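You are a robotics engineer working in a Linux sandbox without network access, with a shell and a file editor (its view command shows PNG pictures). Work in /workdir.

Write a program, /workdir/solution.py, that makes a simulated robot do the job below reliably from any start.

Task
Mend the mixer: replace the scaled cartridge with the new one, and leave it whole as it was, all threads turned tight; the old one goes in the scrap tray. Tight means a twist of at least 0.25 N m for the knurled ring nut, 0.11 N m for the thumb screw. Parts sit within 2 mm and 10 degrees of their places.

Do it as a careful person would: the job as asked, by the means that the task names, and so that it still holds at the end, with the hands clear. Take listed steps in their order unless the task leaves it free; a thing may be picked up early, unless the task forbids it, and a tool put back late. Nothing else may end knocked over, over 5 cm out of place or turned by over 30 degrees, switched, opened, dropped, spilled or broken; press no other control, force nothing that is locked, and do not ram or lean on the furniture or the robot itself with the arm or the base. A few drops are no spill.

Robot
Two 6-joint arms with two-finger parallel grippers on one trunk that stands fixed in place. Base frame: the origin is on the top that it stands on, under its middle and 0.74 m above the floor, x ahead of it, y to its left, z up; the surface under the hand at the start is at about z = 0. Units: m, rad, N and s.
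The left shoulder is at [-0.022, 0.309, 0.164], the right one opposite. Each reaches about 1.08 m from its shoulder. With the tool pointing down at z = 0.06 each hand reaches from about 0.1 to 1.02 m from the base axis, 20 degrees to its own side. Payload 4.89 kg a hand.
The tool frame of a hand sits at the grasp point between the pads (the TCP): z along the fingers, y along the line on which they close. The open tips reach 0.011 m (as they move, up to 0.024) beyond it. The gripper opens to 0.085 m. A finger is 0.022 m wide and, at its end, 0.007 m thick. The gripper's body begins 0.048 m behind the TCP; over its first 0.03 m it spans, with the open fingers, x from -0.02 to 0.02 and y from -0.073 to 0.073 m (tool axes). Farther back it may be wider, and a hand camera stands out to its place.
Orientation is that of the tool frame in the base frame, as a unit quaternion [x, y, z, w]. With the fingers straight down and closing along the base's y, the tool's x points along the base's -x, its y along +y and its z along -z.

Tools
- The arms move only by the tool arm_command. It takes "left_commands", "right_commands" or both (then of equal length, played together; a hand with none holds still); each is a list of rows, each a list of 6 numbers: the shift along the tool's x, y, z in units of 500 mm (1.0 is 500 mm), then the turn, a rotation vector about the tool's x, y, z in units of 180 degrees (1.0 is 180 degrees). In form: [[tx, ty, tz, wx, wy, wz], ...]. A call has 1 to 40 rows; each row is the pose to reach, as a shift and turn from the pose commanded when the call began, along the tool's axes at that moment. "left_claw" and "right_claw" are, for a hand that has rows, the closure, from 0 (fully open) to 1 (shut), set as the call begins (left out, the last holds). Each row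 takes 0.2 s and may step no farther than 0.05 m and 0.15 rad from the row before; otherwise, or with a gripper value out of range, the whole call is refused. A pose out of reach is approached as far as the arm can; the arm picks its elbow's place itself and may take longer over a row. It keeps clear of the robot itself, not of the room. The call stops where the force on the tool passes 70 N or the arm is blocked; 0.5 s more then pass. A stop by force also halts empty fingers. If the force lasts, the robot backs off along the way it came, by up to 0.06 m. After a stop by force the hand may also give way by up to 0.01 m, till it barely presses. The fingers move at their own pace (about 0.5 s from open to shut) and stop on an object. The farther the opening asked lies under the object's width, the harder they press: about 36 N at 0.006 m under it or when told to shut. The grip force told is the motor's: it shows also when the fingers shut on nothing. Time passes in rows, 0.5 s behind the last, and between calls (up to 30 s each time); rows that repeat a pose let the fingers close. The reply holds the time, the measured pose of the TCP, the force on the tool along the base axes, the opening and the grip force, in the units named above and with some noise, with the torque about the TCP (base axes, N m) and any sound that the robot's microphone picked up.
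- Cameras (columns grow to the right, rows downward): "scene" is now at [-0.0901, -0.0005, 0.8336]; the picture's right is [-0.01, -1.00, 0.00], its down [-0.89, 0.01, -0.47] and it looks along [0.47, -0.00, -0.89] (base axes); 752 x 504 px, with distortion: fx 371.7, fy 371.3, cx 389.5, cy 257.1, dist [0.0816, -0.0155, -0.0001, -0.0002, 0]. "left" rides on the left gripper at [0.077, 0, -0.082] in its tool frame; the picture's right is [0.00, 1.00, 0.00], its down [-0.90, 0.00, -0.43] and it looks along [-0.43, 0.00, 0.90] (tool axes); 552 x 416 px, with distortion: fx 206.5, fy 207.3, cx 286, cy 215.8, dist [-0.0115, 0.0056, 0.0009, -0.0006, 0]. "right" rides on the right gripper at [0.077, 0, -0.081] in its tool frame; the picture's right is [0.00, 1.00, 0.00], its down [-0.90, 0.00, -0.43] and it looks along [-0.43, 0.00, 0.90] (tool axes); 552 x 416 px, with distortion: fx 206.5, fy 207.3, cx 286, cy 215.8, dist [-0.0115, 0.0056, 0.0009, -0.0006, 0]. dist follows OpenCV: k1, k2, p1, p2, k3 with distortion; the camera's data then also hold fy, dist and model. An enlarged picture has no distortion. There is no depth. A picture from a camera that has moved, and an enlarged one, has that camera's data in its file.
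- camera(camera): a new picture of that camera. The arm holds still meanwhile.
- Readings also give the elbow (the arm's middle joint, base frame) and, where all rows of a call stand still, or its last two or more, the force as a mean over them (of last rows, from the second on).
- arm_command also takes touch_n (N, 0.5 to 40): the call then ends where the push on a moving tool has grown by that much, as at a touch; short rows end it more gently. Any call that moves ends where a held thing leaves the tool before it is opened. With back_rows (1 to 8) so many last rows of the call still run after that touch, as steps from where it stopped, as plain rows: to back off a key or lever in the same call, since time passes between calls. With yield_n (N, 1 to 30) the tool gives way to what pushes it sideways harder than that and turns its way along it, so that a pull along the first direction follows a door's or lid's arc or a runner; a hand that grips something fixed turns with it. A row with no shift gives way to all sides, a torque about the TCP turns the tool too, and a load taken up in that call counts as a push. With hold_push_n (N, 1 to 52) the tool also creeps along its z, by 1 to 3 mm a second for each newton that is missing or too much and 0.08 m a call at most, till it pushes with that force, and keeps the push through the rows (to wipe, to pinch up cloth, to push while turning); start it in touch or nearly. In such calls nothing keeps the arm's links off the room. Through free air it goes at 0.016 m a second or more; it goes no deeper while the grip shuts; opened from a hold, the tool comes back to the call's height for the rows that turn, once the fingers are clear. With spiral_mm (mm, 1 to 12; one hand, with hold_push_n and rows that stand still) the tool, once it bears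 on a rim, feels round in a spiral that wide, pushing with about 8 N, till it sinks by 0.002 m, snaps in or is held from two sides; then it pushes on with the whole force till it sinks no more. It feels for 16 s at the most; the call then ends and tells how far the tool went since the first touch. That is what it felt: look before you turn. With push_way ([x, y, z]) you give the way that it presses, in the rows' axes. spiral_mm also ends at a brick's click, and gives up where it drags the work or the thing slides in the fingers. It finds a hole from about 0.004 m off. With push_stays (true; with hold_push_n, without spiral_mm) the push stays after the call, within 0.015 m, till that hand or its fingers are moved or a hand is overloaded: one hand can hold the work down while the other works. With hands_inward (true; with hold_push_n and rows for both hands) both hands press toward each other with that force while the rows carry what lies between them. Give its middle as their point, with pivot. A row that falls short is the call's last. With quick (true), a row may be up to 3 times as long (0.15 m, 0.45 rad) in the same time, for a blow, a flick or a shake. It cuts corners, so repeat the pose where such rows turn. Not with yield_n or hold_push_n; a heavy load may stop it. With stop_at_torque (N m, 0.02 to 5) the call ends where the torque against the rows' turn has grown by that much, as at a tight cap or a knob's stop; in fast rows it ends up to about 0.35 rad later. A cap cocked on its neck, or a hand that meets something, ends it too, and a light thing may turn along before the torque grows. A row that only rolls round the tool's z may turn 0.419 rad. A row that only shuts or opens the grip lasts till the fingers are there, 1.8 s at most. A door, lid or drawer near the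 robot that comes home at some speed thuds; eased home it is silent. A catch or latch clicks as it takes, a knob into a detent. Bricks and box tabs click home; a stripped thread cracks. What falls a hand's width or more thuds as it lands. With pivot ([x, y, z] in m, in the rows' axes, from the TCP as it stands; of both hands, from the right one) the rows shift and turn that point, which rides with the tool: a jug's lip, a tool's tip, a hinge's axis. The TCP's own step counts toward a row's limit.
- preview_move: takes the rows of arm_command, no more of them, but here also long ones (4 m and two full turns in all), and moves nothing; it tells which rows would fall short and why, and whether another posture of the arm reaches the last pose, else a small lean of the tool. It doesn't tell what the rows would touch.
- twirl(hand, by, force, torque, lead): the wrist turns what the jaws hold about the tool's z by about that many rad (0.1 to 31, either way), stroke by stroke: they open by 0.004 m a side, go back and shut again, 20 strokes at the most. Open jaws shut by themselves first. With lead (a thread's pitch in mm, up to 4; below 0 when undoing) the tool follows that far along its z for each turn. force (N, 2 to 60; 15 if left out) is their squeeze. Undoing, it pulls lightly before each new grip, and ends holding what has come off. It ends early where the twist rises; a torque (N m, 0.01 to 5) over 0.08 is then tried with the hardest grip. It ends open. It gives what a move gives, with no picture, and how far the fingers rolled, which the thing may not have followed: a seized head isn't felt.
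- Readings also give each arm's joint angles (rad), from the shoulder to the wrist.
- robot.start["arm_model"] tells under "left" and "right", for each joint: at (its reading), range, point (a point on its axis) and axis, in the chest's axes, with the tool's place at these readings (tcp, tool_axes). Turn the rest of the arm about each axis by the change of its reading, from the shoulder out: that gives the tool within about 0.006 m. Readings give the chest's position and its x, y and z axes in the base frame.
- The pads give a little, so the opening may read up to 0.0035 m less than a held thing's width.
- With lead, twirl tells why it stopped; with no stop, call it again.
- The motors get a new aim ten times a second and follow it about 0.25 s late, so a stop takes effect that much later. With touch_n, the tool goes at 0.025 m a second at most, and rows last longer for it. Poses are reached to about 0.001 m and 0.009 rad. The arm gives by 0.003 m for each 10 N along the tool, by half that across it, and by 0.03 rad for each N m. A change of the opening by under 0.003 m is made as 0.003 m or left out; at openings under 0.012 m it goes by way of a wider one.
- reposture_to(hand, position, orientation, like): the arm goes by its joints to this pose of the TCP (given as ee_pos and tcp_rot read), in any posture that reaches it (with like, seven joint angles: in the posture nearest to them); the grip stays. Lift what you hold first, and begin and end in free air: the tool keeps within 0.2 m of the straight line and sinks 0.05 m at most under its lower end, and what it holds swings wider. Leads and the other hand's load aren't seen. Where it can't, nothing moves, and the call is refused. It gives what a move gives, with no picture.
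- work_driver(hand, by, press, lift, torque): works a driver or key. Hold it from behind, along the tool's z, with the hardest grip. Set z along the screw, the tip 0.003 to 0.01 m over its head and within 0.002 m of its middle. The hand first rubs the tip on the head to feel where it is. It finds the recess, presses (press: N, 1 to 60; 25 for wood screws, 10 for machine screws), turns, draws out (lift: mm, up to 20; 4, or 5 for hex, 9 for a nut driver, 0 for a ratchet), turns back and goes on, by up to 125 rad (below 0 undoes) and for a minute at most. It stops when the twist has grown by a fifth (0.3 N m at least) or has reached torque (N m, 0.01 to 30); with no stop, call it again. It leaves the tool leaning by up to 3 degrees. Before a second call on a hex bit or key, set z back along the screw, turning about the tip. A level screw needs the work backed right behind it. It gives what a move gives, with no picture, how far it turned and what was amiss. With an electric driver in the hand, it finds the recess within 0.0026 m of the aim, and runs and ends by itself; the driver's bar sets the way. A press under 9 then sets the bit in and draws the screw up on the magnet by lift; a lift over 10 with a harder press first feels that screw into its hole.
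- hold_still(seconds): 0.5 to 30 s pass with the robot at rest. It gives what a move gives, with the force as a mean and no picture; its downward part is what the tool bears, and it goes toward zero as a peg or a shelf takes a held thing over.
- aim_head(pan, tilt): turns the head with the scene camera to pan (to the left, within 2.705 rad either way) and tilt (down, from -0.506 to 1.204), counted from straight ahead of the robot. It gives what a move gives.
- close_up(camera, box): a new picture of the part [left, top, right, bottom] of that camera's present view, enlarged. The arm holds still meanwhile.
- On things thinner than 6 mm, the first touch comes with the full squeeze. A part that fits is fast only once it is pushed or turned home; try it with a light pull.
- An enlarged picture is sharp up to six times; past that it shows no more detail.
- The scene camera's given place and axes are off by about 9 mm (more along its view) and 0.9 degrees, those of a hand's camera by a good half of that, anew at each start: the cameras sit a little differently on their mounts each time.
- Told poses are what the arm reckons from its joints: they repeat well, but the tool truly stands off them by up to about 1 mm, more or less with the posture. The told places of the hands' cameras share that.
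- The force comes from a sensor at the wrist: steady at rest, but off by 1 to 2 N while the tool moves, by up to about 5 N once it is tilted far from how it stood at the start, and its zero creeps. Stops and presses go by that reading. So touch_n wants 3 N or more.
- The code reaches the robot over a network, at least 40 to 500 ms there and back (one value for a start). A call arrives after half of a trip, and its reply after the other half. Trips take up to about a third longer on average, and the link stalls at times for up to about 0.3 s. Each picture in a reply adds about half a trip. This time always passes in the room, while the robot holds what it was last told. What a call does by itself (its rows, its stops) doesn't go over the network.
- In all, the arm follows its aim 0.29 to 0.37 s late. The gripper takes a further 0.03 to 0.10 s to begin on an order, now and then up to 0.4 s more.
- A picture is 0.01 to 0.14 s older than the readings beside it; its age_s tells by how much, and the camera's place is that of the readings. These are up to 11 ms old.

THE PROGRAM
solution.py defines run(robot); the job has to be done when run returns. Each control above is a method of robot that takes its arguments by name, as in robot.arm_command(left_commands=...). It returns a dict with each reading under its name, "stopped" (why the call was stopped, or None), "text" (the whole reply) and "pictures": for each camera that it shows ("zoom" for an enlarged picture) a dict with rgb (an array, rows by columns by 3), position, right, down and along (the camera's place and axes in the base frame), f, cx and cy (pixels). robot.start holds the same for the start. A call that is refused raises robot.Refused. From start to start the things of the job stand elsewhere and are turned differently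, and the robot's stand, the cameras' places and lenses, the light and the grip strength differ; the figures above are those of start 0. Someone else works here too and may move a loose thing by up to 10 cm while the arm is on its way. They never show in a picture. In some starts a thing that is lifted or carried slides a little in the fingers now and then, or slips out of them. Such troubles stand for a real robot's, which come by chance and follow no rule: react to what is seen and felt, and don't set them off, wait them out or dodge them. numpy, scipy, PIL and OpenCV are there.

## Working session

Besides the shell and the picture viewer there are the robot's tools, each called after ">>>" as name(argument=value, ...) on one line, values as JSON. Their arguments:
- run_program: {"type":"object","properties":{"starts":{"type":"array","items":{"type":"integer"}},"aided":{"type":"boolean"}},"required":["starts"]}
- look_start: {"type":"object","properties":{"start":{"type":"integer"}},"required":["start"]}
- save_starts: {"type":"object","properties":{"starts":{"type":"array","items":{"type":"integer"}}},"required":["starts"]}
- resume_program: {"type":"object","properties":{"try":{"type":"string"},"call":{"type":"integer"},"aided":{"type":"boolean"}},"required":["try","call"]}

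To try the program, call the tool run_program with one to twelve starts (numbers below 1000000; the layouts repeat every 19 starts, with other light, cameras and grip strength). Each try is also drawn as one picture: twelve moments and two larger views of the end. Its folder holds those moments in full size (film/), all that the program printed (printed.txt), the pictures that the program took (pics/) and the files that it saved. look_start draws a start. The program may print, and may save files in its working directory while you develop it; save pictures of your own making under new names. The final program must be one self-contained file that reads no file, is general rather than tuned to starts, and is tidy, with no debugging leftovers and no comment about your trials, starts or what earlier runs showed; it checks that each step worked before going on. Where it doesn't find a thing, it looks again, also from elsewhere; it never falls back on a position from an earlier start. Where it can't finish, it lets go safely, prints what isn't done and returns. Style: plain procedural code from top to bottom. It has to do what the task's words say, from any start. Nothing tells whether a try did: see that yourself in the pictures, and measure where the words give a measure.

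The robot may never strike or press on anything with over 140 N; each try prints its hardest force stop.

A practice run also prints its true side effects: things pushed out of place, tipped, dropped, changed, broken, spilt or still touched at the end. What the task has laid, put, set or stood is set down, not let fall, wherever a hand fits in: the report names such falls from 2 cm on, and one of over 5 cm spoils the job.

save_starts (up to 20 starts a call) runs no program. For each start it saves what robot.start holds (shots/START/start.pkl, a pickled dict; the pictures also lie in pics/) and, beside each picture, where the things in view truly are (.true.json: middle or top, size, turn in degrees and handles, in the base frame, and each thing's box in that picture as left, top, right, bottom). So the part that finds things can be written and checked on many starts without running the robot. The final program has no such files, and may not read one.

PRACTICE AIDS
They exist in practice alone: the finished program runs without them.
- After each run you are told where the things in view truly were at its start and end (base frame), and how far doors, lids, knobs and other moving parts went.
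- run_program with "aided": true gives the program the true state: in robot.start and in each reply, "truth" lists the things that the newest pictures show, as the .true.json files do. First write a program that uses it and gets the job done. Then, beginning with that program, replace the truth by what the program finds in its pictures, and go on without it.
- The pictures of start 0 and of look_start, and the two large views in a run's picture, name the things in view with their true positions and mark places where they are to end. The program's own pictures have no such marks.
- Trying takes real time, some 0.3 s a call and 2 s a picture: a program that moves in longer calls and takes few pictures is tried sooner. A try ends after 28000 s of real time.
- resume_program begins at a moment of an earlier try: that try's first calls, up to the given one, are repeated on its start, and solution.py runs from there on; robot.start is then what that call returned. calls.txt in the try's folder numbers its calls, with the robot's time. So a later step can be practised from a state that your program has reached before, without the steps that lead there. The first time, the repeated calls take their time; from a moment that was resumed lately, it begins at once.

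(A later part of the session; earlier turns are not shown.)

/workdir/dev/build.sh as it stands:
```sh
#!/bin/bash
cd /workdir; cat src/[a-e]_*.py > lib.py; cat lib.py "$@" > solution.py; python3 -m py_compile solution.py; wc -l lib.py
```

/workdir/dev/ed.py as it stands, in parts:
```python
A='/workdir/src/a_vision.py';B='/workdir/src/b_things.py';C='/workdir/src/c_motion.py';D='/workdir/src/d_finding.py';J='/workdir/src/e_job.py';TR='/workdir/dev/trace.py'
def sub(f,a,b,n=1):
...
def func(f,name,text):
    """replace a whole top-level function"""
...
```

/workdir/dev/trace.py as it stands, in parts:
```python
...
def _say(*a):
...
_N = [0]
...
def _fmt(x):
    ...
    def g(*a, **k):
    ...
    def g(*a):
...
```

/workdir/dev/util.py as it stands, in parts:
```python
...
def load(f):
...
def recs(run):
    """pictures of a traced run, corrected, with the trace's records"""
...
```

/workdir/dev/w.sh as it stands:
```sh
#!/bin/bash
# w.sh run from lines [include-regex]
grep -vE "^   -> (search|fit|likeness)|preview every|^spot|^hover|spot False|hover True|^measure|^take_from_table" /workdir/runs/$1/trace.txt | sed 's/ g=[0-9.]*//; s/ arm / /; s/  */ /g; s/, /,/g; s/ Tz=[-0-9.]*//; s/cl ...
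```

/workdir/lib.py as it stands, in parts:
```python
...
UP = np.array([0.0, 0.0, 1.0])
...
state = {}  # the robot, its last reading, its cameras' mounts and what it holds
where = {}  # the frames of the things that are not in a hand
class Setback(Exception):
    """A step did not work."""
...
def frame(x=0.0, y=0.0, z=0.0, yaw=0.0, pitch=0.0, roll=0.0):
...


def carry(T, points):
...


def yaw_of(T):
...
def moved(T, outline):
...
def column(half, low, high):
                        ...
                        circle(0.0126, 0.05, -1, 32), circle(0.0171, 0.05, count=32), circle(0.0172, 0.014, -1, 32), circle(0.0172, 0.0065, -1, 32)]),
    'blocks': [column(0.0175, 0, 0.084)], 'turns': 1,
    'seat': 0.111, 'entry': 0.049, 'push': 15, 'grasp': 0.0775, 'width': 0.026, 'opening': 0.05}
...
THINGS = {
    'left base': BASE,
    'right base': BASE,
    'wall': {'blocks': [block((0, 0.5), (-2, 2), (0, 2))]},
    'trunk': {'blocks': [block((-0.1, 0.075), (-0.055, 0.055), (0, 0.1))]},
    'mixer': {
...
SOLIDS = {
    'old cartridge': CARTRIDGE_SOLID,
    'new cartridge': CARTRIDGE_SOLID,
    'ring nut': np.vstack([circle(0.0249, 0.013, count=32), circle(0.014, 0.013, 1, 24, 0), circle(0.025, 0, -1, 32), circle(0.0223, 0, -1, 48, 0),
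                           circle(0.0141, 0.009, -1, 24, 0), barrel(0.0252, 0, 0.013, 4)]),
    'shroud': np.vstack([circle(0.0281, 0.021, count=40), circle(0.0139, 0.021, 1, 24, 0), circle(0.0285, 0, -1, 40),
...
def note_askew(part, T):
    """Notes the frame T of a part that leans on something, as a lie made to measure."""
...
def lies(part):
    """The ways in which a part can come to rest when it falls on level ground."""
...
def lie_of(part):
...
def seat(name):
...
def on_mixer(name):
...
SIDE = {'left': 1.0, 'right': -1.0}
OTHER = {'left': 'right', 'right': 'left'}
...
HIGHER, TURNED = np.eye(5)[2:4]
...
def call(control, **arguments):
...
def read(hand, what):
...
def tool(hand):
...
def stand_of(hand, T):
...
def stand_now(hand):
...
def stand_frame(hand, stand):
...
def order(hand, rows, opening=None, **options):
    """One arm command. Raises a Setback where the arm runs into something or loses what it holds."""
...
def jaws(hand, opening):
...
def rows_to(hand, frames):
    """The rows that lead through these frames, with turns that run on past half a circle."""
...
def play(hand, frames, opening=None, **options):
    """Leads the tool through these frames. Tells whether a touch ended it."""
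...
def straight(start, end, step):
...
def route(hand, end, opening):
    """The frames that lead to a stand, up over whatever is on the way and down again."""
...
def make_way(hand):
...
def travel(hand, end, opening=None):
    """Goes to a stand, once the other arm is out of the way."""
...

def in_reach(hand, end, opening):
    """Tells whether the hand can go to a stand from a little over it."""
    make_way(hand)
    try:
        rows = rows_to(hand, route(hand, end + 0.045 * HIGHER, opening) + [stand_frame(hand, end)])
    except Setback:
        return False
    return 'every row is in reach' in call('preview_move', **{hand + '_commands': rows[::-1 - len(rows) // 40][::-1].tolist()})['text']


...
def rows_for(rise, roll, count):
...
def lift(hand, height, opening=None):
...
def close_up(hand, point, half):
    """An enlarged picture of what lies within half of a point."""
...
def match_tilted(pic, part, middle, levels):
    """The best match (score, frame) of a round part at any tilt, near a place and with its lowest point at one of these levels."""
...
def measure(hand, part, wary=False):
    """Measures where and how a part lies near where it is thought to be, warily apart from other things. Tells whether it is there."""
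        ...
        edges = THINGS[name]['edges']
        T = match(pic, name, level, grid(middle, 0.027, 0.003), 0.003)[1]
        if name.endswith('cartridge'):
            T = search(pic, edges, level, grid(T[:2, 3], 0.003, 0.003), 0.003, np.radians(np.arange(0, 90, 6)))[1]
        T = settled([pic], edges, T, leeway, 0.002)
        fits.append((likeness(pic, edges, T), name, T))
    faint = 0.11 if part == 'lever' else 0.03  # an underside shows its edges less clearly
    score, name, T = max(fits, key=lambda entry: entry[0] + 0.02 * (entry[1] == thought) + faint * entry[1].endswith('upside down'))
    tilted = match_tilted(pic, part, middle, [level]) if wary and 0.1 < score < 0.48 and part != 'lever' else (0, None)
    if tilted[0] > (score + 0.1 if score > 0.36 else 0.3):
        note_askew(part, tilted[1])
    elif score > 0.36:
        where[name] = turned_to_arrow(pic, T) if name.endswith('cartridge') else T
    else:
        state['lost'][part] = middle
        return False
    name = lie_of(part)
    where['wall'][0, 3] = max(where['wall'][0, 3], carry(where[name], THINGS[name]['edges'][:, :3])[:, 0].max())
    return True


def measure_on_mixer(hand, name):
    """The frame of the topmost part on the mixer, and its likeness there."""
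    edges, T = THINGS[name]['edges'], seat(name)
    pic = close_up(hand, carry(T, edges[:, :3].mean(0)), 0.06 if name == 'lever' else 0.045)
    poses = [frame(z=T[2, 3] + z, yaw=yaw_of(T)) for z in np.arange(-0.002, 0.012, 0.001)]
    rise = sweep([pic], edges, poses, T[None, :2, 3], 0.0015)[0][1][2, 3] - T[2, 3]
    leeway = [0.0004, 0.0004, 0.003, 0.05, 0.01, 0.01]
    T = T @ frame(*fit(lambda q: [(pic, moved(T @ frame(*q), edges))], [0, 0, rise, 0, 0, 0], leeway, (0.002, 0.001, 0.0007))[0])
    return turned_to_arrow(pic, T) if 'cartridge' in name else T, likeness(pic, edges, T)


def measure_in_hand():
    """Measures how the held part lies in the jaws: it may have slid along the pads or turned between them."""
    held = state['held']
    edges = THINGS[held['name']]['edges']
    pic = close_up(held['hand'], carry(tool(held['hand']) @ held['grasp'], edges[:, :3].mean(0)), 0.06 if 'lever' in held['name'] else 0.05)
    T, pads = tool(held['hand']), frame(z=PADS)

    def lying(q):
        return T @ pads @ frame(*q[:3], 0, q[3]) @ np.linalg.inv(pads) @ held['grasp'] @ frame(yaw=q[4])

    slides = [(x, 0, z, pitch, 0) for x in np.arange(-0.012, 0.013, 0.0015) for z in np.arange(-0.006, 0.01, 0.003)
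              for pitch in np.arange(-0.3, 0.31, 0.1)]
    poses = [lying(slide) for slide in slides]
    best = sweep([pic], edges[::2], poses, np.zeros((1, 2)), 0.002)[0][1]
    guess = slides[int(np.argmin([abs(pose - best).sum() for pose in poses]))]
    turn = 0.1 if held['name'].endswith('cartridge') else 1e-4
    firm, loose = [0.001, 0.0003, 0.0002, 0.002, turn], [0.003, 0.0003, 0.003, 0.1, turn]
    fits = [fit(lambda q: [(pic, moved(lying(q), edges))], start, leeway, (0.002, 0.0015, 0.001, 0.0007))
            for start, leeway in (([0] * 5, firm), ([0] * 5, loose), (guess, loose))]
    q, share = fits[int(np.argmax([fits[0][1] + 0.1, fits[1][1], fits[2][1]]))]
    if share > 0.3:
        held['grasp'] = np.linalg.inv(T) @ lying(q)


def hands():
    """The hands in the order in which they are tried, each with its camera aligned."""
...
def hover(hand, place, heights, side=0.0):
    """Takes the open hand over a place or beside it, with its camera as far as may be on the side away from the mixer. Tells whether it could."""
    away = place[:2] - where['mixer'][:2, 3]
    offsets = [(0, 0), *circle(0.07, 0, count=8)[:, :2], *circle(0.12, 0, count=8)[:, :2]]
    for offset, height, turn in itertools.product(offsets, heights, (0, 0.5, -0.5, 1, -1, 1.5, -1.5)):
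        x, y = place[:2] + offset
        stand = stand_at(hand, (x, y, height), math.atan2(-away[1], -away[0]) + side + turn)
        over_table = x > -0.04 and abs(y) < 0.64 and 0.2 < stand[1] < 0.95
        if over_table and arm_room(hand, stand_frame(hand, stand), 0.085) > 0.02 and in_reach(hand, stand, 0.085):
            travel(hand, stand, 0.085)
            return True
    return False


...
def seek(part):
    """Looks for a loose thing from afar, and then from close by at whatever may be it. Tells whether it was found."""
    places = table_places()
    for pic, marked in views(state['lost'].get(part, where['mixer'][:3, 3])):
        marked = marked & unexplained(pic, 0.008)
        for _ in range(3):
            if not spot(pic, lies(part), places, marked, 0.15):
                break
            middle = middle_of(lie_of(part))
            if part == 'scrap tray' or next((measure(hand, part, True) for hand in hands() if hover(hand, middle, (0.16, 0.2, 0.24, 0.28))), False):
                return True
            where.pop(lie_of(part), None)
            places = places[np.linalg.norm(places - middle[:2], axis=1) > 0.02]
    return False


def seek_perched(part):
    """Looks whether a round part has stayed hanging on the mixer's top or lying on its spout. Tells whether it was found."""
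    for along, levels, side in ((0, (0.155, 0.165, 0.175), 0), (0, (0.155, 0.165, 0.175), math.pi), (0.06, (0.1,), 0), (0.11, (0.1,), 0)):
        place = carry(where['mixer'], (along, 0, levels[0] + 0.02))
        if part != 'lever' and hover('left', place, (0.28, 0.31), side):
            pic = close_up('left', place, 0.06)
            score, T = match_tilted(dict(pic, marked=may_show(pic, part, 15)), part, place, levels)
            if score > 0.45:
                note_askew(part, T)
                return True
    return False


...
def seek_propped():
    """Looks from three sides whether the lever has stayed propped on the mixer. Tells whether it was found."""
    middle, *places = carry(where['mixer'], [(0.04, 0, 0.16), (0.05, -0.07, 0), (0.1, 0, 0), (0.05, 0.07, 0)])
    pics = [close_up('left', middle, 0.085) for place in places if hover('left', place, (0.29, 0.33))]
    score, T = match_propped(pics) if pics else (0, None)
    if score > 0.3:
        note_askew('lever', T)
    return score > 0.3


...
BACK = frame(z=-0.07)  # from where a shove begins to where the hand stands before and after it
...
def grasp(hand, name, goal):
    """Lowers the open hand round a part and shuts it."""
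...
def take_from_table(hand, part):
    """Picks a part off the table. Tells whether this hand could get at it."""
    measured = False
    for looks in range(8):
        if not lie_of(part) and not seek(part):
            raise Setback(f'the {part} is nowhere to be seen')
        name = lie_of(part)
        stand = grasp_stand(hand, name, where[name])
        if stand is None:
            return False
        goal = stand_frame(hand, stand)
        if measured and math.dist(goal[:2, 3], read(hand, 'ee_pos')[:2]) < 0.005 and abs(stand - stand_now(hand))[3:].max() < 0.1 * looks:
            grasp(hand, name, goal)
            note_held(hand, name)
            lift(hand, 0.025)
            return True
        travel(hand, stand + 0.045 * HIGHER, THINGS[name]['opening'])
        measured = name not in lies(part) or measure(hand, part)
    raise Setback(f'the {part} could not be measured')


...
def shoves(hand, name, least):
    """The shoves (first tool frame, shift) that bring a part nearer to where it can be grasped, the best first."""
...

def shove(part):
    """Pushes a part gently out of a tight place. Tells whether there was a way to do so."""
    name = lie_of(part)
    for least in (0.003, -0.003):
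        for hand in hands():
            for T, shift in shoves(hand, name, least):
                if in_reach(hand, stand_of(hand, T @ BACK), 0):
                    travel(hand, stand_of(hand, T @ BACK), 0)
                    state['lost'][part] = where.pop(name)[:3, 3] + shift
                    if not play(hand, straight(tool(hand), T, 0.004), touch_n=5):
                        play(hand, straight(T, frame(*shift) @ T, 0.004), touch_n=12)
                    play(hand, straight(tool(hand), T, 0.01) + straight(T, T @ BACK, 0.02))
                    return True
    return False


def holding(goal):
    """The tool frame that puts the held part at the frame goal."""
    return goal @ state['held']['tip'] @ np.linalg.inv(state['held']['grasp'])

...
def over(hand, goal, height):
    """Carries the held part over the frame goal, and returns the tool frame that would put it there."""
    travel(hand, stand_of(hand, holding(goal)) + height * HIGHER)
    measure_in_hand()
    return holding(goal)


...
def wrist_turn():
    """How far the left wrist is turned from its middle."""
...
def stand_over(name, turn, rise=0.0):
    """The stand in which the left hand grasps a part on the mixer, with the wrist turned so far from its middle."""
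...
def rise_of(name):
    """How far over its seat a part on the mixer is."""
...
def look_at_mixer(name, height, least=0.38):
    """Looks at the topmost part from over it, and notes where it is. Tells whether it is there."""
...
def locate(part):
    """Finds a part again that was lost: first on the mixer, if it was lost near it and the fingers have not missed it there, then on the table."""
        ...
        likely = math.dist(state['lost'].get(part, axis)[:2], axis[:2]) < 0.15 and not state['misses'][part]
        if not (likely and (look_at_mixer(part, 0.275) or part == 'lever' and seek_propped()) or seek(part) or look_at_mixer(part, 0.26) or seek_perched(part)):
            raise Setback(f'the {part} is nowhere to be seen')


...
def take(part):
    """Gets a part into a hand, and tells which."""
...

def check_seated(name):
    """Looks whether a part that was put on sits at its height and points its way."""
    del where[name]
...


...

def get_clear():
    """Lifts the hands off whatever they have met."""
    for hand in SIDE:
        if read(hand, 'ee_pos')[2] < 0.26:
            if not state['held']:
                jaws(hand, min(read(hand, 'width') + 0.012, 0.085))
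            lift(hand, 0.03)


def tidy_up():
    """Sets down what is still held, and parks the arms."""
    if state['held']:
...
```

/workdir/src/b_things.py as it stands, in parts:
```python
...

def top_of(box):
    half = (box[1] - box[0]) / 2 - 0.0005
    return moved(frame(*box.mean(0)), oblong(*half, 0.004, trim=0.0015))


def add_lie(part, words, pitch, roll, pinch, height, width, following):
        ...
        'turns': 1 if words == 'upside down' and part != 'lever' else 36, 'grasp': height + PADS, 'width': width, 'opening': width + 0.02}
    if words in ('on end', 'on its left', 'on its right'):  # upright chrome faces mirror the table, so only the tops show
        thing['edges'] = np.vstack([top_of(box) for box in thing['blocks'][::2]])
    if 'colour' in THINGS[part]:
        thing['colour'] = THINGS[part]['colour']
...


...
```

View /workdir/m1.png

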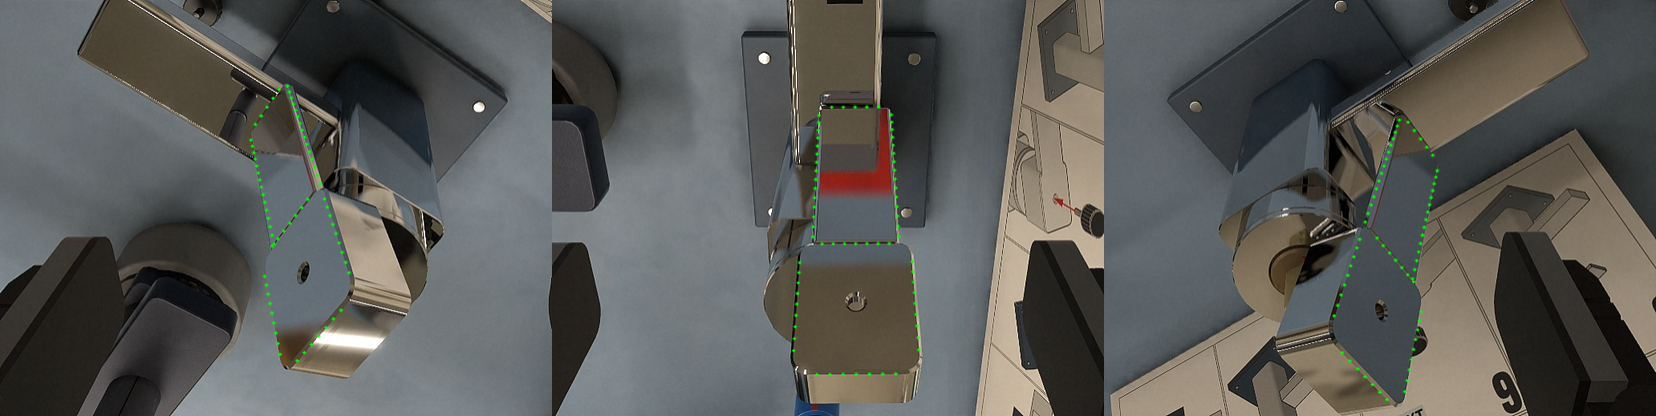

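```bash
cd /workdir; cat > dev/p.py <<'EOF'
import sys; sys.path.insert(0,'/workdir/dev')
from ed import *
sub(B,"'blocks': [column(0.0175, 0, 0.084)], 'turns': 1,","'blocks': [column(0.0175, 0, 0.063), column(0.007, 0.063, 0.084)], 'turns': 1,")
sub(D,"""    tilted = match_tilted(pic, part, middle, [level]) if wary and 0.1 < score < 0.48 and part != 'lever' else (0, None)
    if tilted[0] > (score + 0.1 if score > 0.36 else 0.3):
        note_askew(part, tilted[1])
    elif score > 0.36:
""","""    tilted = match_tilted(pic, part, middle, [level]) if wary and 0.1 < score < 0.48 and part != 'lever' else (0, None)
    least = 0.46 if wary and part == 'lever' else 0.36  # straight edges abound
    if tilted[0] > (score + 0.1 if score > least else least):
        note_askew(part, tilted[1])
    elif score > least:
""")
sub(D,"leeway = [0.0004, 0.0004, 0.003, 0.05, 0.01, 0.01]","leeway = [0.0004, 0.0004, 0.003, 0.3 if 'cartridge' in name else 0.05, 0.01, 0.01]")
sub(D,"""        over_table = x > -0.04 and abs(y) < 0.64 and 0.2 < stand[1] < 0.95
""","""        over_table = x > -0.04 and abs(y) < 0.64 and 0.2 < stand[1] < 0.95 and math.dist((x, y), state['bases'][OTHER[hand]]) > 0.2
""")
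sub(D,"""            if part == 'scrap tray' or next((measure(hand, part, True) for hand in hands() if hover(hand, middle, (0.16, 0.2, 0.24, 0.28))), False):
""","""            heights = [z for z in (0.16, 0.2, 0.24, 0.28) if z > middle[2] + 0.11]
            if part == 'scrap tray' or next((measure(hand, part, True) for hand in hands() if hover(hand, middle, heights)), False):
""")
sub(D,"""    if score > 0.3:
        note_askew('lever', T)
    return score > 0.3""","""    if score > 0.4:
        note_askew('lever', T)
    return score > 0.4""")
func(C,'in_reach','''
def can_play(hand, frames):
    return 'every row is in reach' in call('preview_move', **{hand + '_commands': rows_to(hand, frames).tolist()})['text']


def in_reach(hand, end, opening, *onward):
    """Tells whether the hand can go to a stand from a little over it, and on through these frames."""
    make_way(hand)
    try:
        frames = route(hand, end + 0.045 * HIGHER, opening) + [stand_frame(hand, end)]
    except Setback:
        return False
    return can_play(hand, frames[::-1 - len(frames) // (40 - len(onward))][::-1] + list(onward))
''')
func(J,'shove','''
def shove(part):
    """Pushes a part on the table gently out of a tight place. Tells whether there was a way to do so."""
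    name = lie_of(part)
    if on_mixer(name):
        return False
    for least in (0.003, -0.003):
        for hand in hands():
            for T, shift in shoves(hand, name, least):
                stand, end = stand_of(hand, T @ BACK), frame(*shift) @ T
                if in_reach(hand, stand, 0, *straight(T @ BACK, T, 0.04), *straight(T, end, 0.03)):
                    travel(hand, stand, 0)
                    state['lost'][part] = where.pop(name)[:3, 3] + shift
                    if not play(hand, straight(tool(hand), T, 0.004), touch_n=5):
                        play(hand, straight(tool(hand), end, 0.004), touch_n=12)
                    play(hand, straight(tool(hand), T, 0.01) + straight(T, T @ BACK, 0.02))
                    return True
    return False
''')
sub(J,"measured = name not in lies(part) or measure(hand, part)","measured = name.endswith(('askew', 'on end')) or measure(hand, part)")
func(J,'get_clear','''
def get_clear():
    """Lifts the hands off whatever they have met, outward where the hand's own arm is in the way."""
    for hand in SIDE:
        if read(hand, 'ee_pos')[2] < 0.26:
            if not state['held']:
                jaws(hand, min(read(hand, 'width') + 0.012, 0.085))
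            outward = frame(yaw=stand_now(hand)[0])[:3, 0]
            ways = [straight(tool(hand), frame(*(0.03 * way)) @ tool(hand), 0.0125) for way in (UP, UP + outward, outward)]
            play(hand, next((way for way in ways if can_play(hand, way)), ways[0]))
''')
sub(J,"""        if not (likely and (look_at_mixer(part, 0.275) or part == 'lever' and seek_propped()) or seek(part) or look_at_mixer(part, 0.26) or seek_perched(part)):
""","""        found = likely and (look_at_mixer(part, 0.275) or part == 'lever' and seek_propped())
        if not (found or seek(part) or look_at_mixer(part, 0.26) or (seek_propped() if part == 'lever' else seek_perched(part))):
""")
sub(D,"if part != 'lever' and hover('left', place, (0.28, 0.31), side):","if hover('left', place, (0.28, 0.31), side):")
func(J,'check_seated','''
def turn_of(name):
    """How far a part on the mixer points off the spout."""
    return yaw_of(np.linalg.inv(seat(name)) @ where[name])


def square_up(name):
    """Turns a cartridge within the play of its pins, so that the lever will point along the spout."""
    turn, stand = turn_of(name), stand_over(name, np.clip(wrist_turn(), -2.8, 2.8), rise_of(name))
    grasp('left', name, stand_frame('left', stand))
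    order('left', rows_for(0, turn, 2) + rows_for(0, turn, 1) * 2)
    jaws('left', THINGS[name]['opening'])
    lift('left', 0.04)


def check_seated(name):
    """Looks whether a part that was put on sits at its height and points its way."""
    for looks in range(3):
        del where[name]
        state['lost'].pop(name, None)
        if not look_at_mixer(name, 0.232, 0.2):
            raise Setback(f'the {name} is not seen on the mixer')
        turn = abs(turn_of(name)) if name in ('lever', 'new cartridge') else 0
        if abs(rise_of(name)) > (0.0012 if name == 'shroud' else 0.002) or turn > 0.12:
            raise Setback(f'the {name} does not sit as it should')
        if name != 'new cartridge' or turn < 0.023 or looks == 2:
            break
        square_up(name)
    where[name] = seat(name)
''')
EOF
python3 dev/p.py; dev/build.sh; grep -n "lies(" src/*.py | cut -c1-170
cat > dev/e60.py <<'EOF'
import sys,time,re; sys.path.insert(0,'/workdir/dev')
from util import *
import lib; from lib import *
for d in sorted(glob.glob('/workdir/runs/0[45]*')):
    if not glob.glob(d+'/data.pkl'): continue
    D=pickle.load(open(d+'/data.pkl','rb'))
    ns=[r['n'] for r in D if r['held'] and r['caller'] and r['caller'][0]=='measure_in_hand' and r['held']['name'] in('lever on end','lever on its right','lever on its left') and 'seen' in r]
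    if not ns: continue
    R={r['n']:r for r in recs(d.split('/')[-1])}
    for n in ns[:3]:
        r=R[n]; h=r['held']; th=THINGS[h['name']]; new=th['edges']; old=moved(th['rest'],SOLIDS['lever']); old=old[np.maximum(old[:, 8], old[:, 11]) > -0.75]
        lib.close_up=lambda *a: r['pic']; lib.tool=lambda hand: r['tools'][hand]
        t=r['true'].get('mixer lever'); out=f"{d[-12:]} {n} {h['name']}"
        cen=lambda g: carry(r['tools'][h['hand']]@g@th['rest'],(0.04,0,0.0125))
        if t: out+=f" before {np.round((cen(h['grasp'])-t['centre'])*1000)}"
        for e in (old,new):
            th['edges']=e; state['held']=dict(h); measure_in_hand(); g=state['held']['grasp']
            out+=f" | {np.round((cen(g)-(t['centre'] if t else cen(h['grasp'])))*1000)} {math.degrees(Rotation.from_matrix((np.linalg.inv(g)@h['grasp'])[:3,:3]).magnitude()):.0f}deg"
        print(out)
EOF
python3 dev/e60.py
```

```text
1680 lib.py
src/b_things.py:148:def lies(part):
src/d_finding.py:156:    for name in lies(part):
src/d_finding.py:254:            if not spot(pic, lies(part), places, marked, 0.15):
src/e_job.py:77:        held['becomes'] = lies(thing['part'])[0]
049_start148 333 lever on end before [-0. -0.  0.] | [-0. -0. -0.] 0deg | [-2. -4. -5.] 12deg
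049_start155 308 lever on end before [-0.  0. -0.] | [-1.  0. -1.] 0deg | [9. 4. 4.] 11deg
050_start163 382 lever on end before [-0. -1.  2.] | [0. 0. 0.] 0deg | [ 0. -6. -8.] 6deg
053_start169 87 lever on its right before [0. 3. 1.] | [0. 3. 1.] 0deg | [0. 3. 1.] 0deg
053_start169 119 lever on its right before [ 3. 26. -8.] | [ 3. 26. -8.] 0deg | [ 3. 26. -8.] 0deg
053_start172 258 lever on end before [ 0. -0.  1.] | [ 0.  0. -0.] 0deg | [-2. -4. -3.] 19deg
053_start176 167 lever on its left before [-1. -1.  6.] | [-6. -1. 18.] 10deg | [-3. -1. 13.] 12deg
053_start176 190 lever on end before [ 0. -0. -0.] | [ 0. -0. -0.] 0deg | [ 0. -0. -0.] 0deg
```

```bash
cd /workdir; cat > dev/p.py <<'EOF'
import sys; sys.path.insert(0,'/workdir/dev')
from ed import *
sub(B,"""    if words in ('on end', 'on its left', 'on its right'):  # upright chrome faces mirror the table, so only the tops show
        thing['edges'] = np.vstack([top_of(box) for box in thing['blocks'][::2]])
""","""    if words in ('on end', 'on its left', 'on its right'):  # upright chrome faces mirror the table, so only the tops show there
        thing.update({'edges in hand': thing['edges'], 'edges': np.vstack([top_of(box) for box in thing['blocks'][::2]])})
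""")
sub(D,"""    held = state['held']
    edges = THINGS[held['name']]['edges']
    pic = close_up(""","""    held = state['held']
    edges = THINGS[held['name']].get('edges in hand', THINGS[held['name']]['edges'])
    pic = close_up(""")
sub(J,"""    travel(hand, stand_of(hand, holding(goal)) + height * HIGHER)
    measure_in_hand()
""","""    travel(hand, stand_of(hand, holding(goal)) + height * HIGHER)
    if read(hand, 'width') > 0.01:  # a blade between the pads shows the camera only its edge
        measure_in_hand()
""")
sub(B,"""def top_of(box):
""",'''def top_of(box):
    """The outline of a block's top."""
''')
EOF
python3 dev/p.py
cat > dev/x7.py <<'EOF'

# ---- dev: let the lever fall onto the mixer again and again
def _drop_lever():
    rng = state.setdefault('rng', np.random.default_rng(int(state['robot'].start['pictures']['scene']['rgb'].sum()) % 100000))
    if state.get('dropped'):
        state['dropped'] = False
        return
    hand = take('lever')
    M = where['mixer']
    tilt = 0 if rng.random() < 0.5 else rng.uniform(0.2, 1.0)
    z = rng.uniform(0.214, 0.235) if tilt else rng.uniform(0.2, 0.235)
    goal = M @ frame(rng.uniform(-0.004, 0.012), rng.uniform(-0.004, 0.004), z + 0.013, rng.uniform(-0.08, 0.08), tilt) @ frame(z=-0.013)
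    play(hand, straight(tool(hand), frame(z=0.012) @ tool(hand), 0.02))
    play(hand, straight(tool(hand), holding(goal), 0.02) + [holding(goal)])
    state['dropped'] = True
    _say('DROP lever', _fmt(goal)); print('DROP', _fmt(np.linalg.inv(M) @ goal))
    jaws(hand, 0.056)
STEPS = STEPS[:2] + [('drop', _drop_lever, ()), ('fit the lever', put_on, ('lever',))] * 3
_attempt = attempt
def attempt(*a):
    _say('STEP', a[0])
    return _attempt(*a)
class _Cap(Exception): pass
_call2 = call
def call(control, **a):
    if _N[0] > 330: raise _Cap()
    return _call2(control, **a)
_run2 = run
def run(robot):
    try: _run2(robot)
    except _Cap: print('CAP')
EOF
dev/build.sh dev/trace.py dev/x7.py
```

```text
1682 lib.py
```

>>> run_program(starts=[175,170,173,169,177,178], aided=true)

```text
start 175: the program ran to its end; ended at 649 s after 271 calls; force stops 0; side effects: none; picture: runs/054_start175/film.png
truly, at the start (base frame, m): new cartridge middle [0.177, -0.254, 0.042], turned -88.0 degrees; mixer lever middle [0.195, 0.01, 0.188], turned -90.0 degrees; chrome shroud middle [0.195, -0.03, 0.161], turned -90.0 degrees; thumb screw middle [0.195, -0.03, 0.199], turned -90.0 degrees; scrap top [0.21, 0.26, 0.004], turned -90.0 degrees; leaflet middle [0.405, -0.105, 0.133], turned -90.0 degrees
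truly, at the end (base frame, m): new cartridge middle [0.177, -0.254, 0.042], turned -88.0 degrees; mixer lever middle [0.195, 0.01, 0.186], turned -90.0 degrees; chrome shroud middle [0.195, -0.03, 0.161], turned -90.0 degrees; thumb screw middle [0.253, 0.171, 0.011], turned 109.0 degrees; scaled cartridge middle [0.195, -0.03, 0.153], turned -90.0 degrees; scrap top [0.21, 0.26, 0.004], turned -90.0 degrees
DROP <[  7.4  -0.3 219.3] yaw -3.8 tilt 0.0>
While trying to drop: the lever slipped out of the fingers.
DROP <[  4.2   3.7 223.8] yaw 0.5 tilt 0.0>
While trying to drop: the lever slipped out of the fingers.
DROP <[ -2.1  -3.7 226. ] yaw -1.6 tilt 0.0>
While trying to drop: the lever slipped out of the fingers.
The mixer is mended.
calls 271 time 648.5

start 170: the program ran to its end; ended at 795 s after 331 calls; force stops 0; side effects: none; picture: runs/054_start170/film.png
truly, at the start (base frame, m): new cartridge middle [0.258, -0.094, 0.042], turned 93.0 degrees; mixer lever middle [0.245, 0.059, 0.188], turned -90.0 degrees; chrome shroud middle [0.245, 0.02, 0.161], turned -90.0 degrees; thumb screw middle [0.245, 0.02, 0.199], turned -90.0 degrees; scrap top [0.26, 0.31, 0.004], turned -90.0 degrees; leaflet middle [0.584, 0.166, 0.133], turned -80.0 degrees
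truly, at the end (base frame, m): new cartridge middle [0.258, -0.094, 0.042], turned 93.0 degrees; mixer lever middle [0.492, 0.041, 0.013], turned 100.0 degrees; chrome shroud middle [0.245, 0.02, 0.161], turned -90.0 degrees; thumb screw middle [0.232, 0.213, 0.008], turned 178.0 degrees; scaled cartridge middle [0.245, 0.02, 0.153], turned -90.0 degrees; scrap top [0.26, 0.31, 0.004], turned -90.0 degrees; scrap tray middle [0.26, 0.31, 0.016], turned -90.0 degrees; leaflet middle [0.591, 0.167, 0.133], turned -78.0 degrees
DROP <[  4.9   0.2 225. ] yaw 2.8 tilt 0.0>
While trying to drop: the lever slipped out of the fingers.
DROP <[ -6.   -0.2 222.2] yaw 2.2 tilt 13.6>
While trying to drop: the lever slipped out of the fingers.
DROP <[ -4.9  -3.1 220.1] yaw 4.4 tilt 26.7>
While trying to drop: the lever slipped out of the fingers.
calls 331 time 795.1
CAP

start 173: the program ran to its end; ended at 862 s after 331 calls; force stops 0; side effects: mx screw on the floor; picture: runs/054_start173/film.png
truly, at the start (base frame, m): new cartridge middle [0.042, -0.172, 0.042], turned -144.0 degrees; mixer lever middle [0.145, 0.009, 0.188], turned -90.0 degrees; chrome shroud middle [0.145, -0.03, 0.161], turned -90.0 degrees; thumb screw middle [0.145, -0.03, 0.199], turned -90.0 degrees; scrap top [0.16, 0.26, 0.004], turned -90.0 degrees; leaflet middle [0.476, -0.072, 0.133], turned -79.0 degrees
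truly, at the end (base frame, m): new cartridge middle [0.051, -0.193, 0.042], turned -143.0 degrees; mixer lever middle [0.036, -0.181, 0.022], turned 75.0 degrees; chrome shroud middle [0.145, -0.03, 0.161], turned -90.0 degrees; thumb screw middle [0.676, 0.923, -0.729], turned 121.0 degrees; scaled cartridge middle [0.145, -0.03, 0.153], turned -90.0 degrees; scrap top [0.153, 0.264, 0.004], turned -88.0 degrees; scrap tray middle [0.153, 0.264, 0.016], turned -88.0 degrees
DROP <[  2.9   3.2 229.7] yaw 2.6 tilt 0.0>
While trying to drop: the lever slipped out of the fingers.
While trying to fit the lever: the lever is nowhere to be seen.
calls 331 time 861.4
CAP

start 169: the program ran to its end; ended at 875 s after 331 calls; force stops 0; side effects: mx screw on the floor; mx scrap was pushed out of place; mx scrap was dropped, not set down; picture: runs/054_start169/film.png
truly, at the start (base frame, m): new cartridge middle [0.152, -0.219, 0.042], turned -136.0 degrees; mixer lever middle [0.295, -0.041, 0.188], turned -90.0 degrees; chrome shroud middle [0.295, -0.08, 0.161], turned -90.0 degrees; thumb screw middle [0.295, -0.08, 0.199], turned -90.0 degrees; scrap top [0.31, 0.21, 0.004], turned -90.0 degrees; leaflet middle [0.595, -0.052, 0.133], turned -94.0 degrees
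truly, at the end (base frame, m): new cartridge middle [0.152, -0.219, 0.042], turned -136.0 degrees; mixer lever middle [0.456, 0.298, 0.017], turned -103.0 degrees; chrome shroud middle [0.295, -0.08, 0.161], turned -90.0 degrees; thumb screw middle [-0.109, 0.176, -0.732], turned 105.0 degrees; scaled cartridge middle [0.295, -0.08, 0.153], turned -90.0 degrees; scrap top [0.438, 0.305, 0.004], turned -100.0 degrees
DROP <[ -9.4   2.7 227. ] yaw 3.2 tilt 56.5>
While trying to drop: the lever slipped out of the fingers.
While trying to fit the lever: the fingers did not get the lever on end.
While trying to fit the lever: the fingers did not get the lever on end.
While trying to fit the lever: something is in the way of the lever upside down.
While trying to fit the lever: something is in the way of the lever upside down.
While trying to fit the lever: the lever upside down slipped out of the fingers.
calls 331 time 875.4
CAP

start 177: the program ran to its end; ended at 490 s after 209 calls; force stops 0; side effects: none; picture: runs/054_start177/film.png
truly, at the start (base frame, m): new cartridge middle [0.408, -0.014, 0.042], turned -66.0 degrees; mixer lever middle [0.295, -0.041, 0.188], turned -90.0 degrees; chrome shroud middle [0.295, -0.08, 0.161], turned -90.0 degrees; thumb screw middle [0.295, -0.08, 0.199], turned -90.0 degrees; scrap top [0.31, 0.21, 0.004], turned -90.0 degrees
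truly, at the end (base frame, m): new cartridge middle [0.408, -0.014, 0.042], turned -66.0 degrees; mixer lever middle [0.295, -0.04, 0.186], turned -90.0 degrees; chrome shroud middle [0.295, -0.08, 0.161], turned -90.0 degrees; thumb screw middle [0.167, 0.511, 0.011], turned 102.0 degrees; scaled cartridge middle [0.295, -0.08, 0.153], turned -90.0 degrees; scrap top [0.31, 0.21, 0.004], turned -90.0 degrees
DROP <[  8.6   1.8 201.4] yaw -2.2 tilt 0.0>
While trying to drop: the lever slipped out of the fingers.
DROP <[  1.9  -0.1 209.7] yaw 3.2 tilt 0.0>
While trying to drop: the lever slipped out of the fingers.
DROP <[ -6.1   0.8 231.8] yaw 1.7 tilt 39.2>
While trying to drop: the lever slipped out of the fingers.
The mixer is mended.
calls 209 time 489.7

start 178: the program ran to its end; ended at 627 s after 258 calls; force stops 0; side effects: none; picture: runs/054_start178/film.png
truly, at the start (base frame, m): new cartridge middle [0.4, 0.042, 0.042], turned 3.0 degrees; mixer lever middle [0.295, 0.059, 0.188], turned -90.0 degrees; chrome shroud middle [0.295, 0.02, 0.161], turned -90.0 degrees; thumb screw middle [0.295, 0.02, 0.199], turned -90.0 degrees; scrap top [0.31, 0.31, 0.004], turned -90.0 degrees; leaflet middle [0.585, -0.082, 0.133], turned -74.0 degrees
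truly, at the end (base frame, m): new cartridge middle [0.4, 0.042, 0.042], turned 3.0 degrees; mixer lever middle [0.295, 0.06, 0.186], turned -90.0 degrees; chrome shroud middle [0.295, 0.02, 0.162], turned -83.0 degrees; thumb screw middle [0.082, 0.323, 0.011], turned 126.0 degrees; scaled cartridge middle [0.295, 0.02, 0.153], turned -90.0 degrees; scrap top [0.31, 0.31, 0.004], turned -90.0 degrees
DROP <[  5.9   3.7 212.3] yaw 0.3 tilt 0.0>
While trying to drop: the lever slipped out of the fingers.
DROP <[ -5.9  -1.  219.6] yaw -1.0 tilt 24.8>
While trying to drop: the lever slipped out of the fingers.
While trying to drop: the lever slipped out of the fingers.
While trying to drop: the lever slipped out of the fingers.
While trying to drop: row 1 steps farther than a row can; nothing moved.
DROP <[ -3.9   2.5 229.8] yaw 2.9 tilt 0.0>
While trying to drop: the lever slipped out of the fingers.
The mixer is mended.
calls 257 time 627.1
```

```bash
cd /workdir; dev/w.sh 054_start169 'DROP' 400 'SETBACK|-> measure |^shove|^seek |close_up.*lever|-> free|c1.0|TOUCH' 150 | head -120
```

```text
 #62 close_up left mixer lever:[304 220 17]y-81t180
seek lever
 #76 close_up left mixer lever:[304 220 17]y-81t180
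 -> measure True lever upside down <[309.1 189.1 3.1] yaw -80.7 tilt 1.4>
shove lever
 #91 t=221.6 n=25 c1.0 p=[307.6 179.5 101.6] y=37.1 l=30 F=[0.6,-1.1,0.3] w=0.0 
 #92 t=225.8 T5 n=18 p=[284.3 160.8 48.3] y=37.8 l=30 F=[0.0,-1.1,-0.1] w=0.0 row 18: TOUCH 
seek lever
 #99 close_up left mixer lever:[302 217 17]y-81t180
 -> measure True lever upside down <[307.5 186.3 3. ] yaw -80.2 tilt 1.6>
shove lever
 #102 t=257.6 n=12 c1.0 p=[321.6 275.1 101.4] y=-97.4 l=-30 F=[0.0,-0.3,0.2] w=0.0 
seek lever
 #111 close_up left mixer lever:[305 171 17]y-95t180
 -> measure True lever upside down <[302.3 139.4 3.1] yaw -94.6 tilt 1.8>
shove lever
 #114 t=301.5 n=17 c1.0 p=[240.5 102.6 100.5] y=-22.1 l=-30 F=[0.5,0.1,0.3] w=0.0 
seek lever
 #124 close_up left mixer lever:[314 194 17]y-97t180
 -> measure True lever upside down <[310.6 162.9 2.4] yaw -97.1 tilt 1.9>
shove lever
 #126 t=340.9 n=19 c1.0 p=[312.8 155. 100.8] y=-7.3 l=30 F=[-0.5,-0.3,0.2] w=0.0 
seek lever
 #136 close_up left mixer lever:[336 192 17]y-85t180
 -> measure True lever <[339.3 152.6 3.2] yaw 94.7 tilt 3.1>
shove lever
 #138 t=377.2 n=12 c1.0 p=[275.1 237. 108.5] y=-37.8 F=[-0.1,0.1,0.6] w=0.0 
 #139 t=381.0 T5 n=18 p=[275.9 237.1 55.5] y=-37.8 F=[0.8,0.0,1.0] w=0.0 row 16: TOUCH 
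seek lever
 #146 close_up left mixer lever:[336 193 17]y-85t180
 -> measure True lever <[339.3 152.5 3.4] yaw 94.7 tilt 3.3>
shove lever
 #148 t=409.9 n=12 c1.0 p=[275.2 237.3 107.7] y=-37.6 F=[0.4,-0.4,0.6] w=0.0 
 #149 t=413.6 T5 n=18 p=[276.2 237.5 55.5] y=-37.6 F=[1.0,-0.4,1.1] w=0.0 row 16: TOUCH 
seek lever
 #156 close_up left mixer lever:[336 192 17]y-85t180
 -> measure True lever <[340. 151.7 2.7] yaw 95.0 tilt 3.7>
shove lever
 #158 t=441.9 n=12 c1.0 p=[276.5 236.3 108.2] y=-37.6 F=[0.6,0.1,0.2] w=0.0 
 #159 t=445.6 T5 n=18 p=[275.8 236.9 55.7] y=-37.2 F=[0.8,-0.6,1.3] w=0.0 row 16: TOUCH 
seek lever
 #166 close_up left mixer lever:[336 192 17]y-85t180
 -> measure True lever on end <[322.4 243.8 4. ] yaw 4.9 tilt 1.7>
 #173 t=479.0 n=2 c1.0 p=[329. 244.2 111.1] y=4.8 l=30 F=[-0.3,-0.9,0.3] w=0.0 
 SETBACK in take_from_table the fingers did not get the lever on end
seek lever
 #185 close_up left mixer lever:[336 192 17]y-85t180
 -> measure True lever <[337.2 152.4 3.7] yaw 93.3 tilt 3.5>
shove lever
 #187 t=515.2 n=12 c1.0 p=[275.7 236.4 107.5] y=-37.3 F=[0.2,-0.5,0.0] w=0.0 
 #188 t=519.0 T5 n=18 p=[275.9 236.4 55.6] y=-37.3 F=[1.0,-0.1,1.3] w=0.0 row 16: TOUCH 
seek lever
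 #195 close_up left mixer lever:[336 192 17]y-85t180
 -> measure True lever <[338.8 153.6 4. ] yaw 96.5 tilt 1.8>
shove lever
 #197 t=546.0 n=12 c1.0 p=[272.5 238.4 108. ] y=-37.7 F=[0.1,0.2,0.3] w=0.0 
 #198 t=549.8 T5 n=18 p=[272.8 238.3 55.7] y=-37.6 F=[0.7,-0.6,1.5] w=0.0 row 16: TOUCH 
seek lever
 #205 close_up left mixer lever:[336 192 17]y-85t180
 -> measure True lever <[339.7 153.4 4.8] yaw 96.5 tilt 2.3>
shove lever
 #207 t=578.2 n=12 c1.0 p=[273.4 238.6 107.9] y=-37.8 F=[0.9,-0.6,0.3] w=0.0 
 #208 t=581.9 T5 n=18 p=[273.7 238.6 55.6] y=-37.3 F=[1.3,-0.9,1.6] w=0.0 row 16: TOUCH 
seek lever
 #216 close_up left mixer lever:[337 192 17]y-85t180
 -> measure True lever <[339.8 153.5 4.5] yaw 96.6 tilt 1.7>
shove lever
 #218 t=610.2 n=12 c1.0 p=[273.4 238.4 107.5] y=-37.6 F=[0.4,-0.3,0.3] w=0.0 
 #219 t=613.9 T5 n=18 p=[273.8 238.4 55.7] y=-37.6 F=[1.3,-0.5,1.3] w=0.0 row 16: TOUCH 
seek lever
 #227 close_up left mixer lever:[337 192 17]y-85t180
 -> measure True lever <[342.6 152.7 3.8] yaw 96.0 tilt 3.2>
shove lever
 #229 t=642.5 n=12 c1.0 p=[277.2 237.4 107.8] y=-37.4 F=[0.6,-0.8,0.1] w=0.0 
 #230 t=646.2 T5 n=18 p=[277.1 238.2 55.5] y=-37.4 F=[0.6,-0.8,1.2] w=0.0 row 16: TOUCH 
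seek lever
 #237 close_up left mixer lever:[337 192 17]y-85t180
 -> measure True lever <[340.4 153.1 4.2] yaw 93.7 tilt 2.1>
shove lever
 #239 t=673.5 n=12 c1.0 p=[277.3 237.4 108.4] y=-37.4 F=[0.4,-0.6,0.3] w=0.0 
 #240 t=677.3 T5 n=18 p=[278.2 237.5 55.7] y=-37.4 F=[0.6,-0.9,1.4] w=0.0 row 16: TOUCH 
seek lever
 #247 close_up left mixer lever:[337 192 17]y-85t180
 -> measure True lever on end <[343.9 213.7 4.1] yaw -178.3 tilt 0.6>
 #254 t=713.8 n=2 c1.0 p=[344.2 213.4 112.6] y=1.5 F=[0.3,-0.4,0.2] w=0.0 
 SETBACK in take_from_table the fingers did not get the lever on end
seek lever
 #265 close_up left mixer lever:[337 192 17]y-85t180
 -> measure False 
 #268 close_up left mixer lever:[337 192 17]y-85t180
 -> measure False 
 #271 close_up left mixer lever:[337 192 17]y-85t180
 -> measure True lever upside down <[339.1 160. 2.6] yaw -86.3 tilt 3.7>
shove lever
 #275 t=765.5 n=11 c1.0 p=[328.9 247.1 101.4] y=-82.7 l=-30 F=[0.3,-0.9,-0.5] w=0.0 
seek lever
 #285 close_up left mixer lever:[342 155 17]y-90t180
 -> measure True lever upside down <[341.7 121.5 -0. ] yaw -89.2 tilt 0.0>
shove lever
 #287 t=802.5 n=8 c1.0 p=[296. 107.7 107.9] y=-82.9 F=[0.4,-0.6,0.1] w=0.0 
seek lever
 #296 close_up left mixer lever:[355 151 17]y-79t180
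 -> measure True lever upside down <[360.7 118.8 0. ] yaw -77.8 tilt 0.0>
 #299 close_up left mixer lever:[355 151 17]y-79t180
 -> measure True lever upside down <[361.7 119.1 0. ] yaw -78.7 tilt 0.0>
 #302 t=847.9 n=2 c1.0 p=[361.8 119.2 25.7] y=-78.9 F=[0.2,-0.5,3.2] w=0.0467 
 -> free_place <[460. 260. 0.] yaw -93.4 tilt 0.0> 
 #311 close_up left mixer lever:[460 280 78]y-94t129
 #312 t=856.0 T4 n=18 p=[459.9 259.8 65. ] y=-93.7 F=[0.7,-0.6,0.8] w=0.0467 row 5: TOUCH 
 SETBACK in set_down something is in the way of the lever upside down
 -> free_place <[460. 260. 0.] yaw -93.4 tilt 0.0> 
 #323 close_up left mixer lever:[461 281 77]y-94t129
 #324 t=864.3 T4 n=18 p=[459.9 259.5 65.1] y=-93.7 F=[0.2,-0.1,0.6] w=0.0467 row 5: TOUCH 
 SETBACK in set_down something is in the way of the lever upside down
seek lever
```

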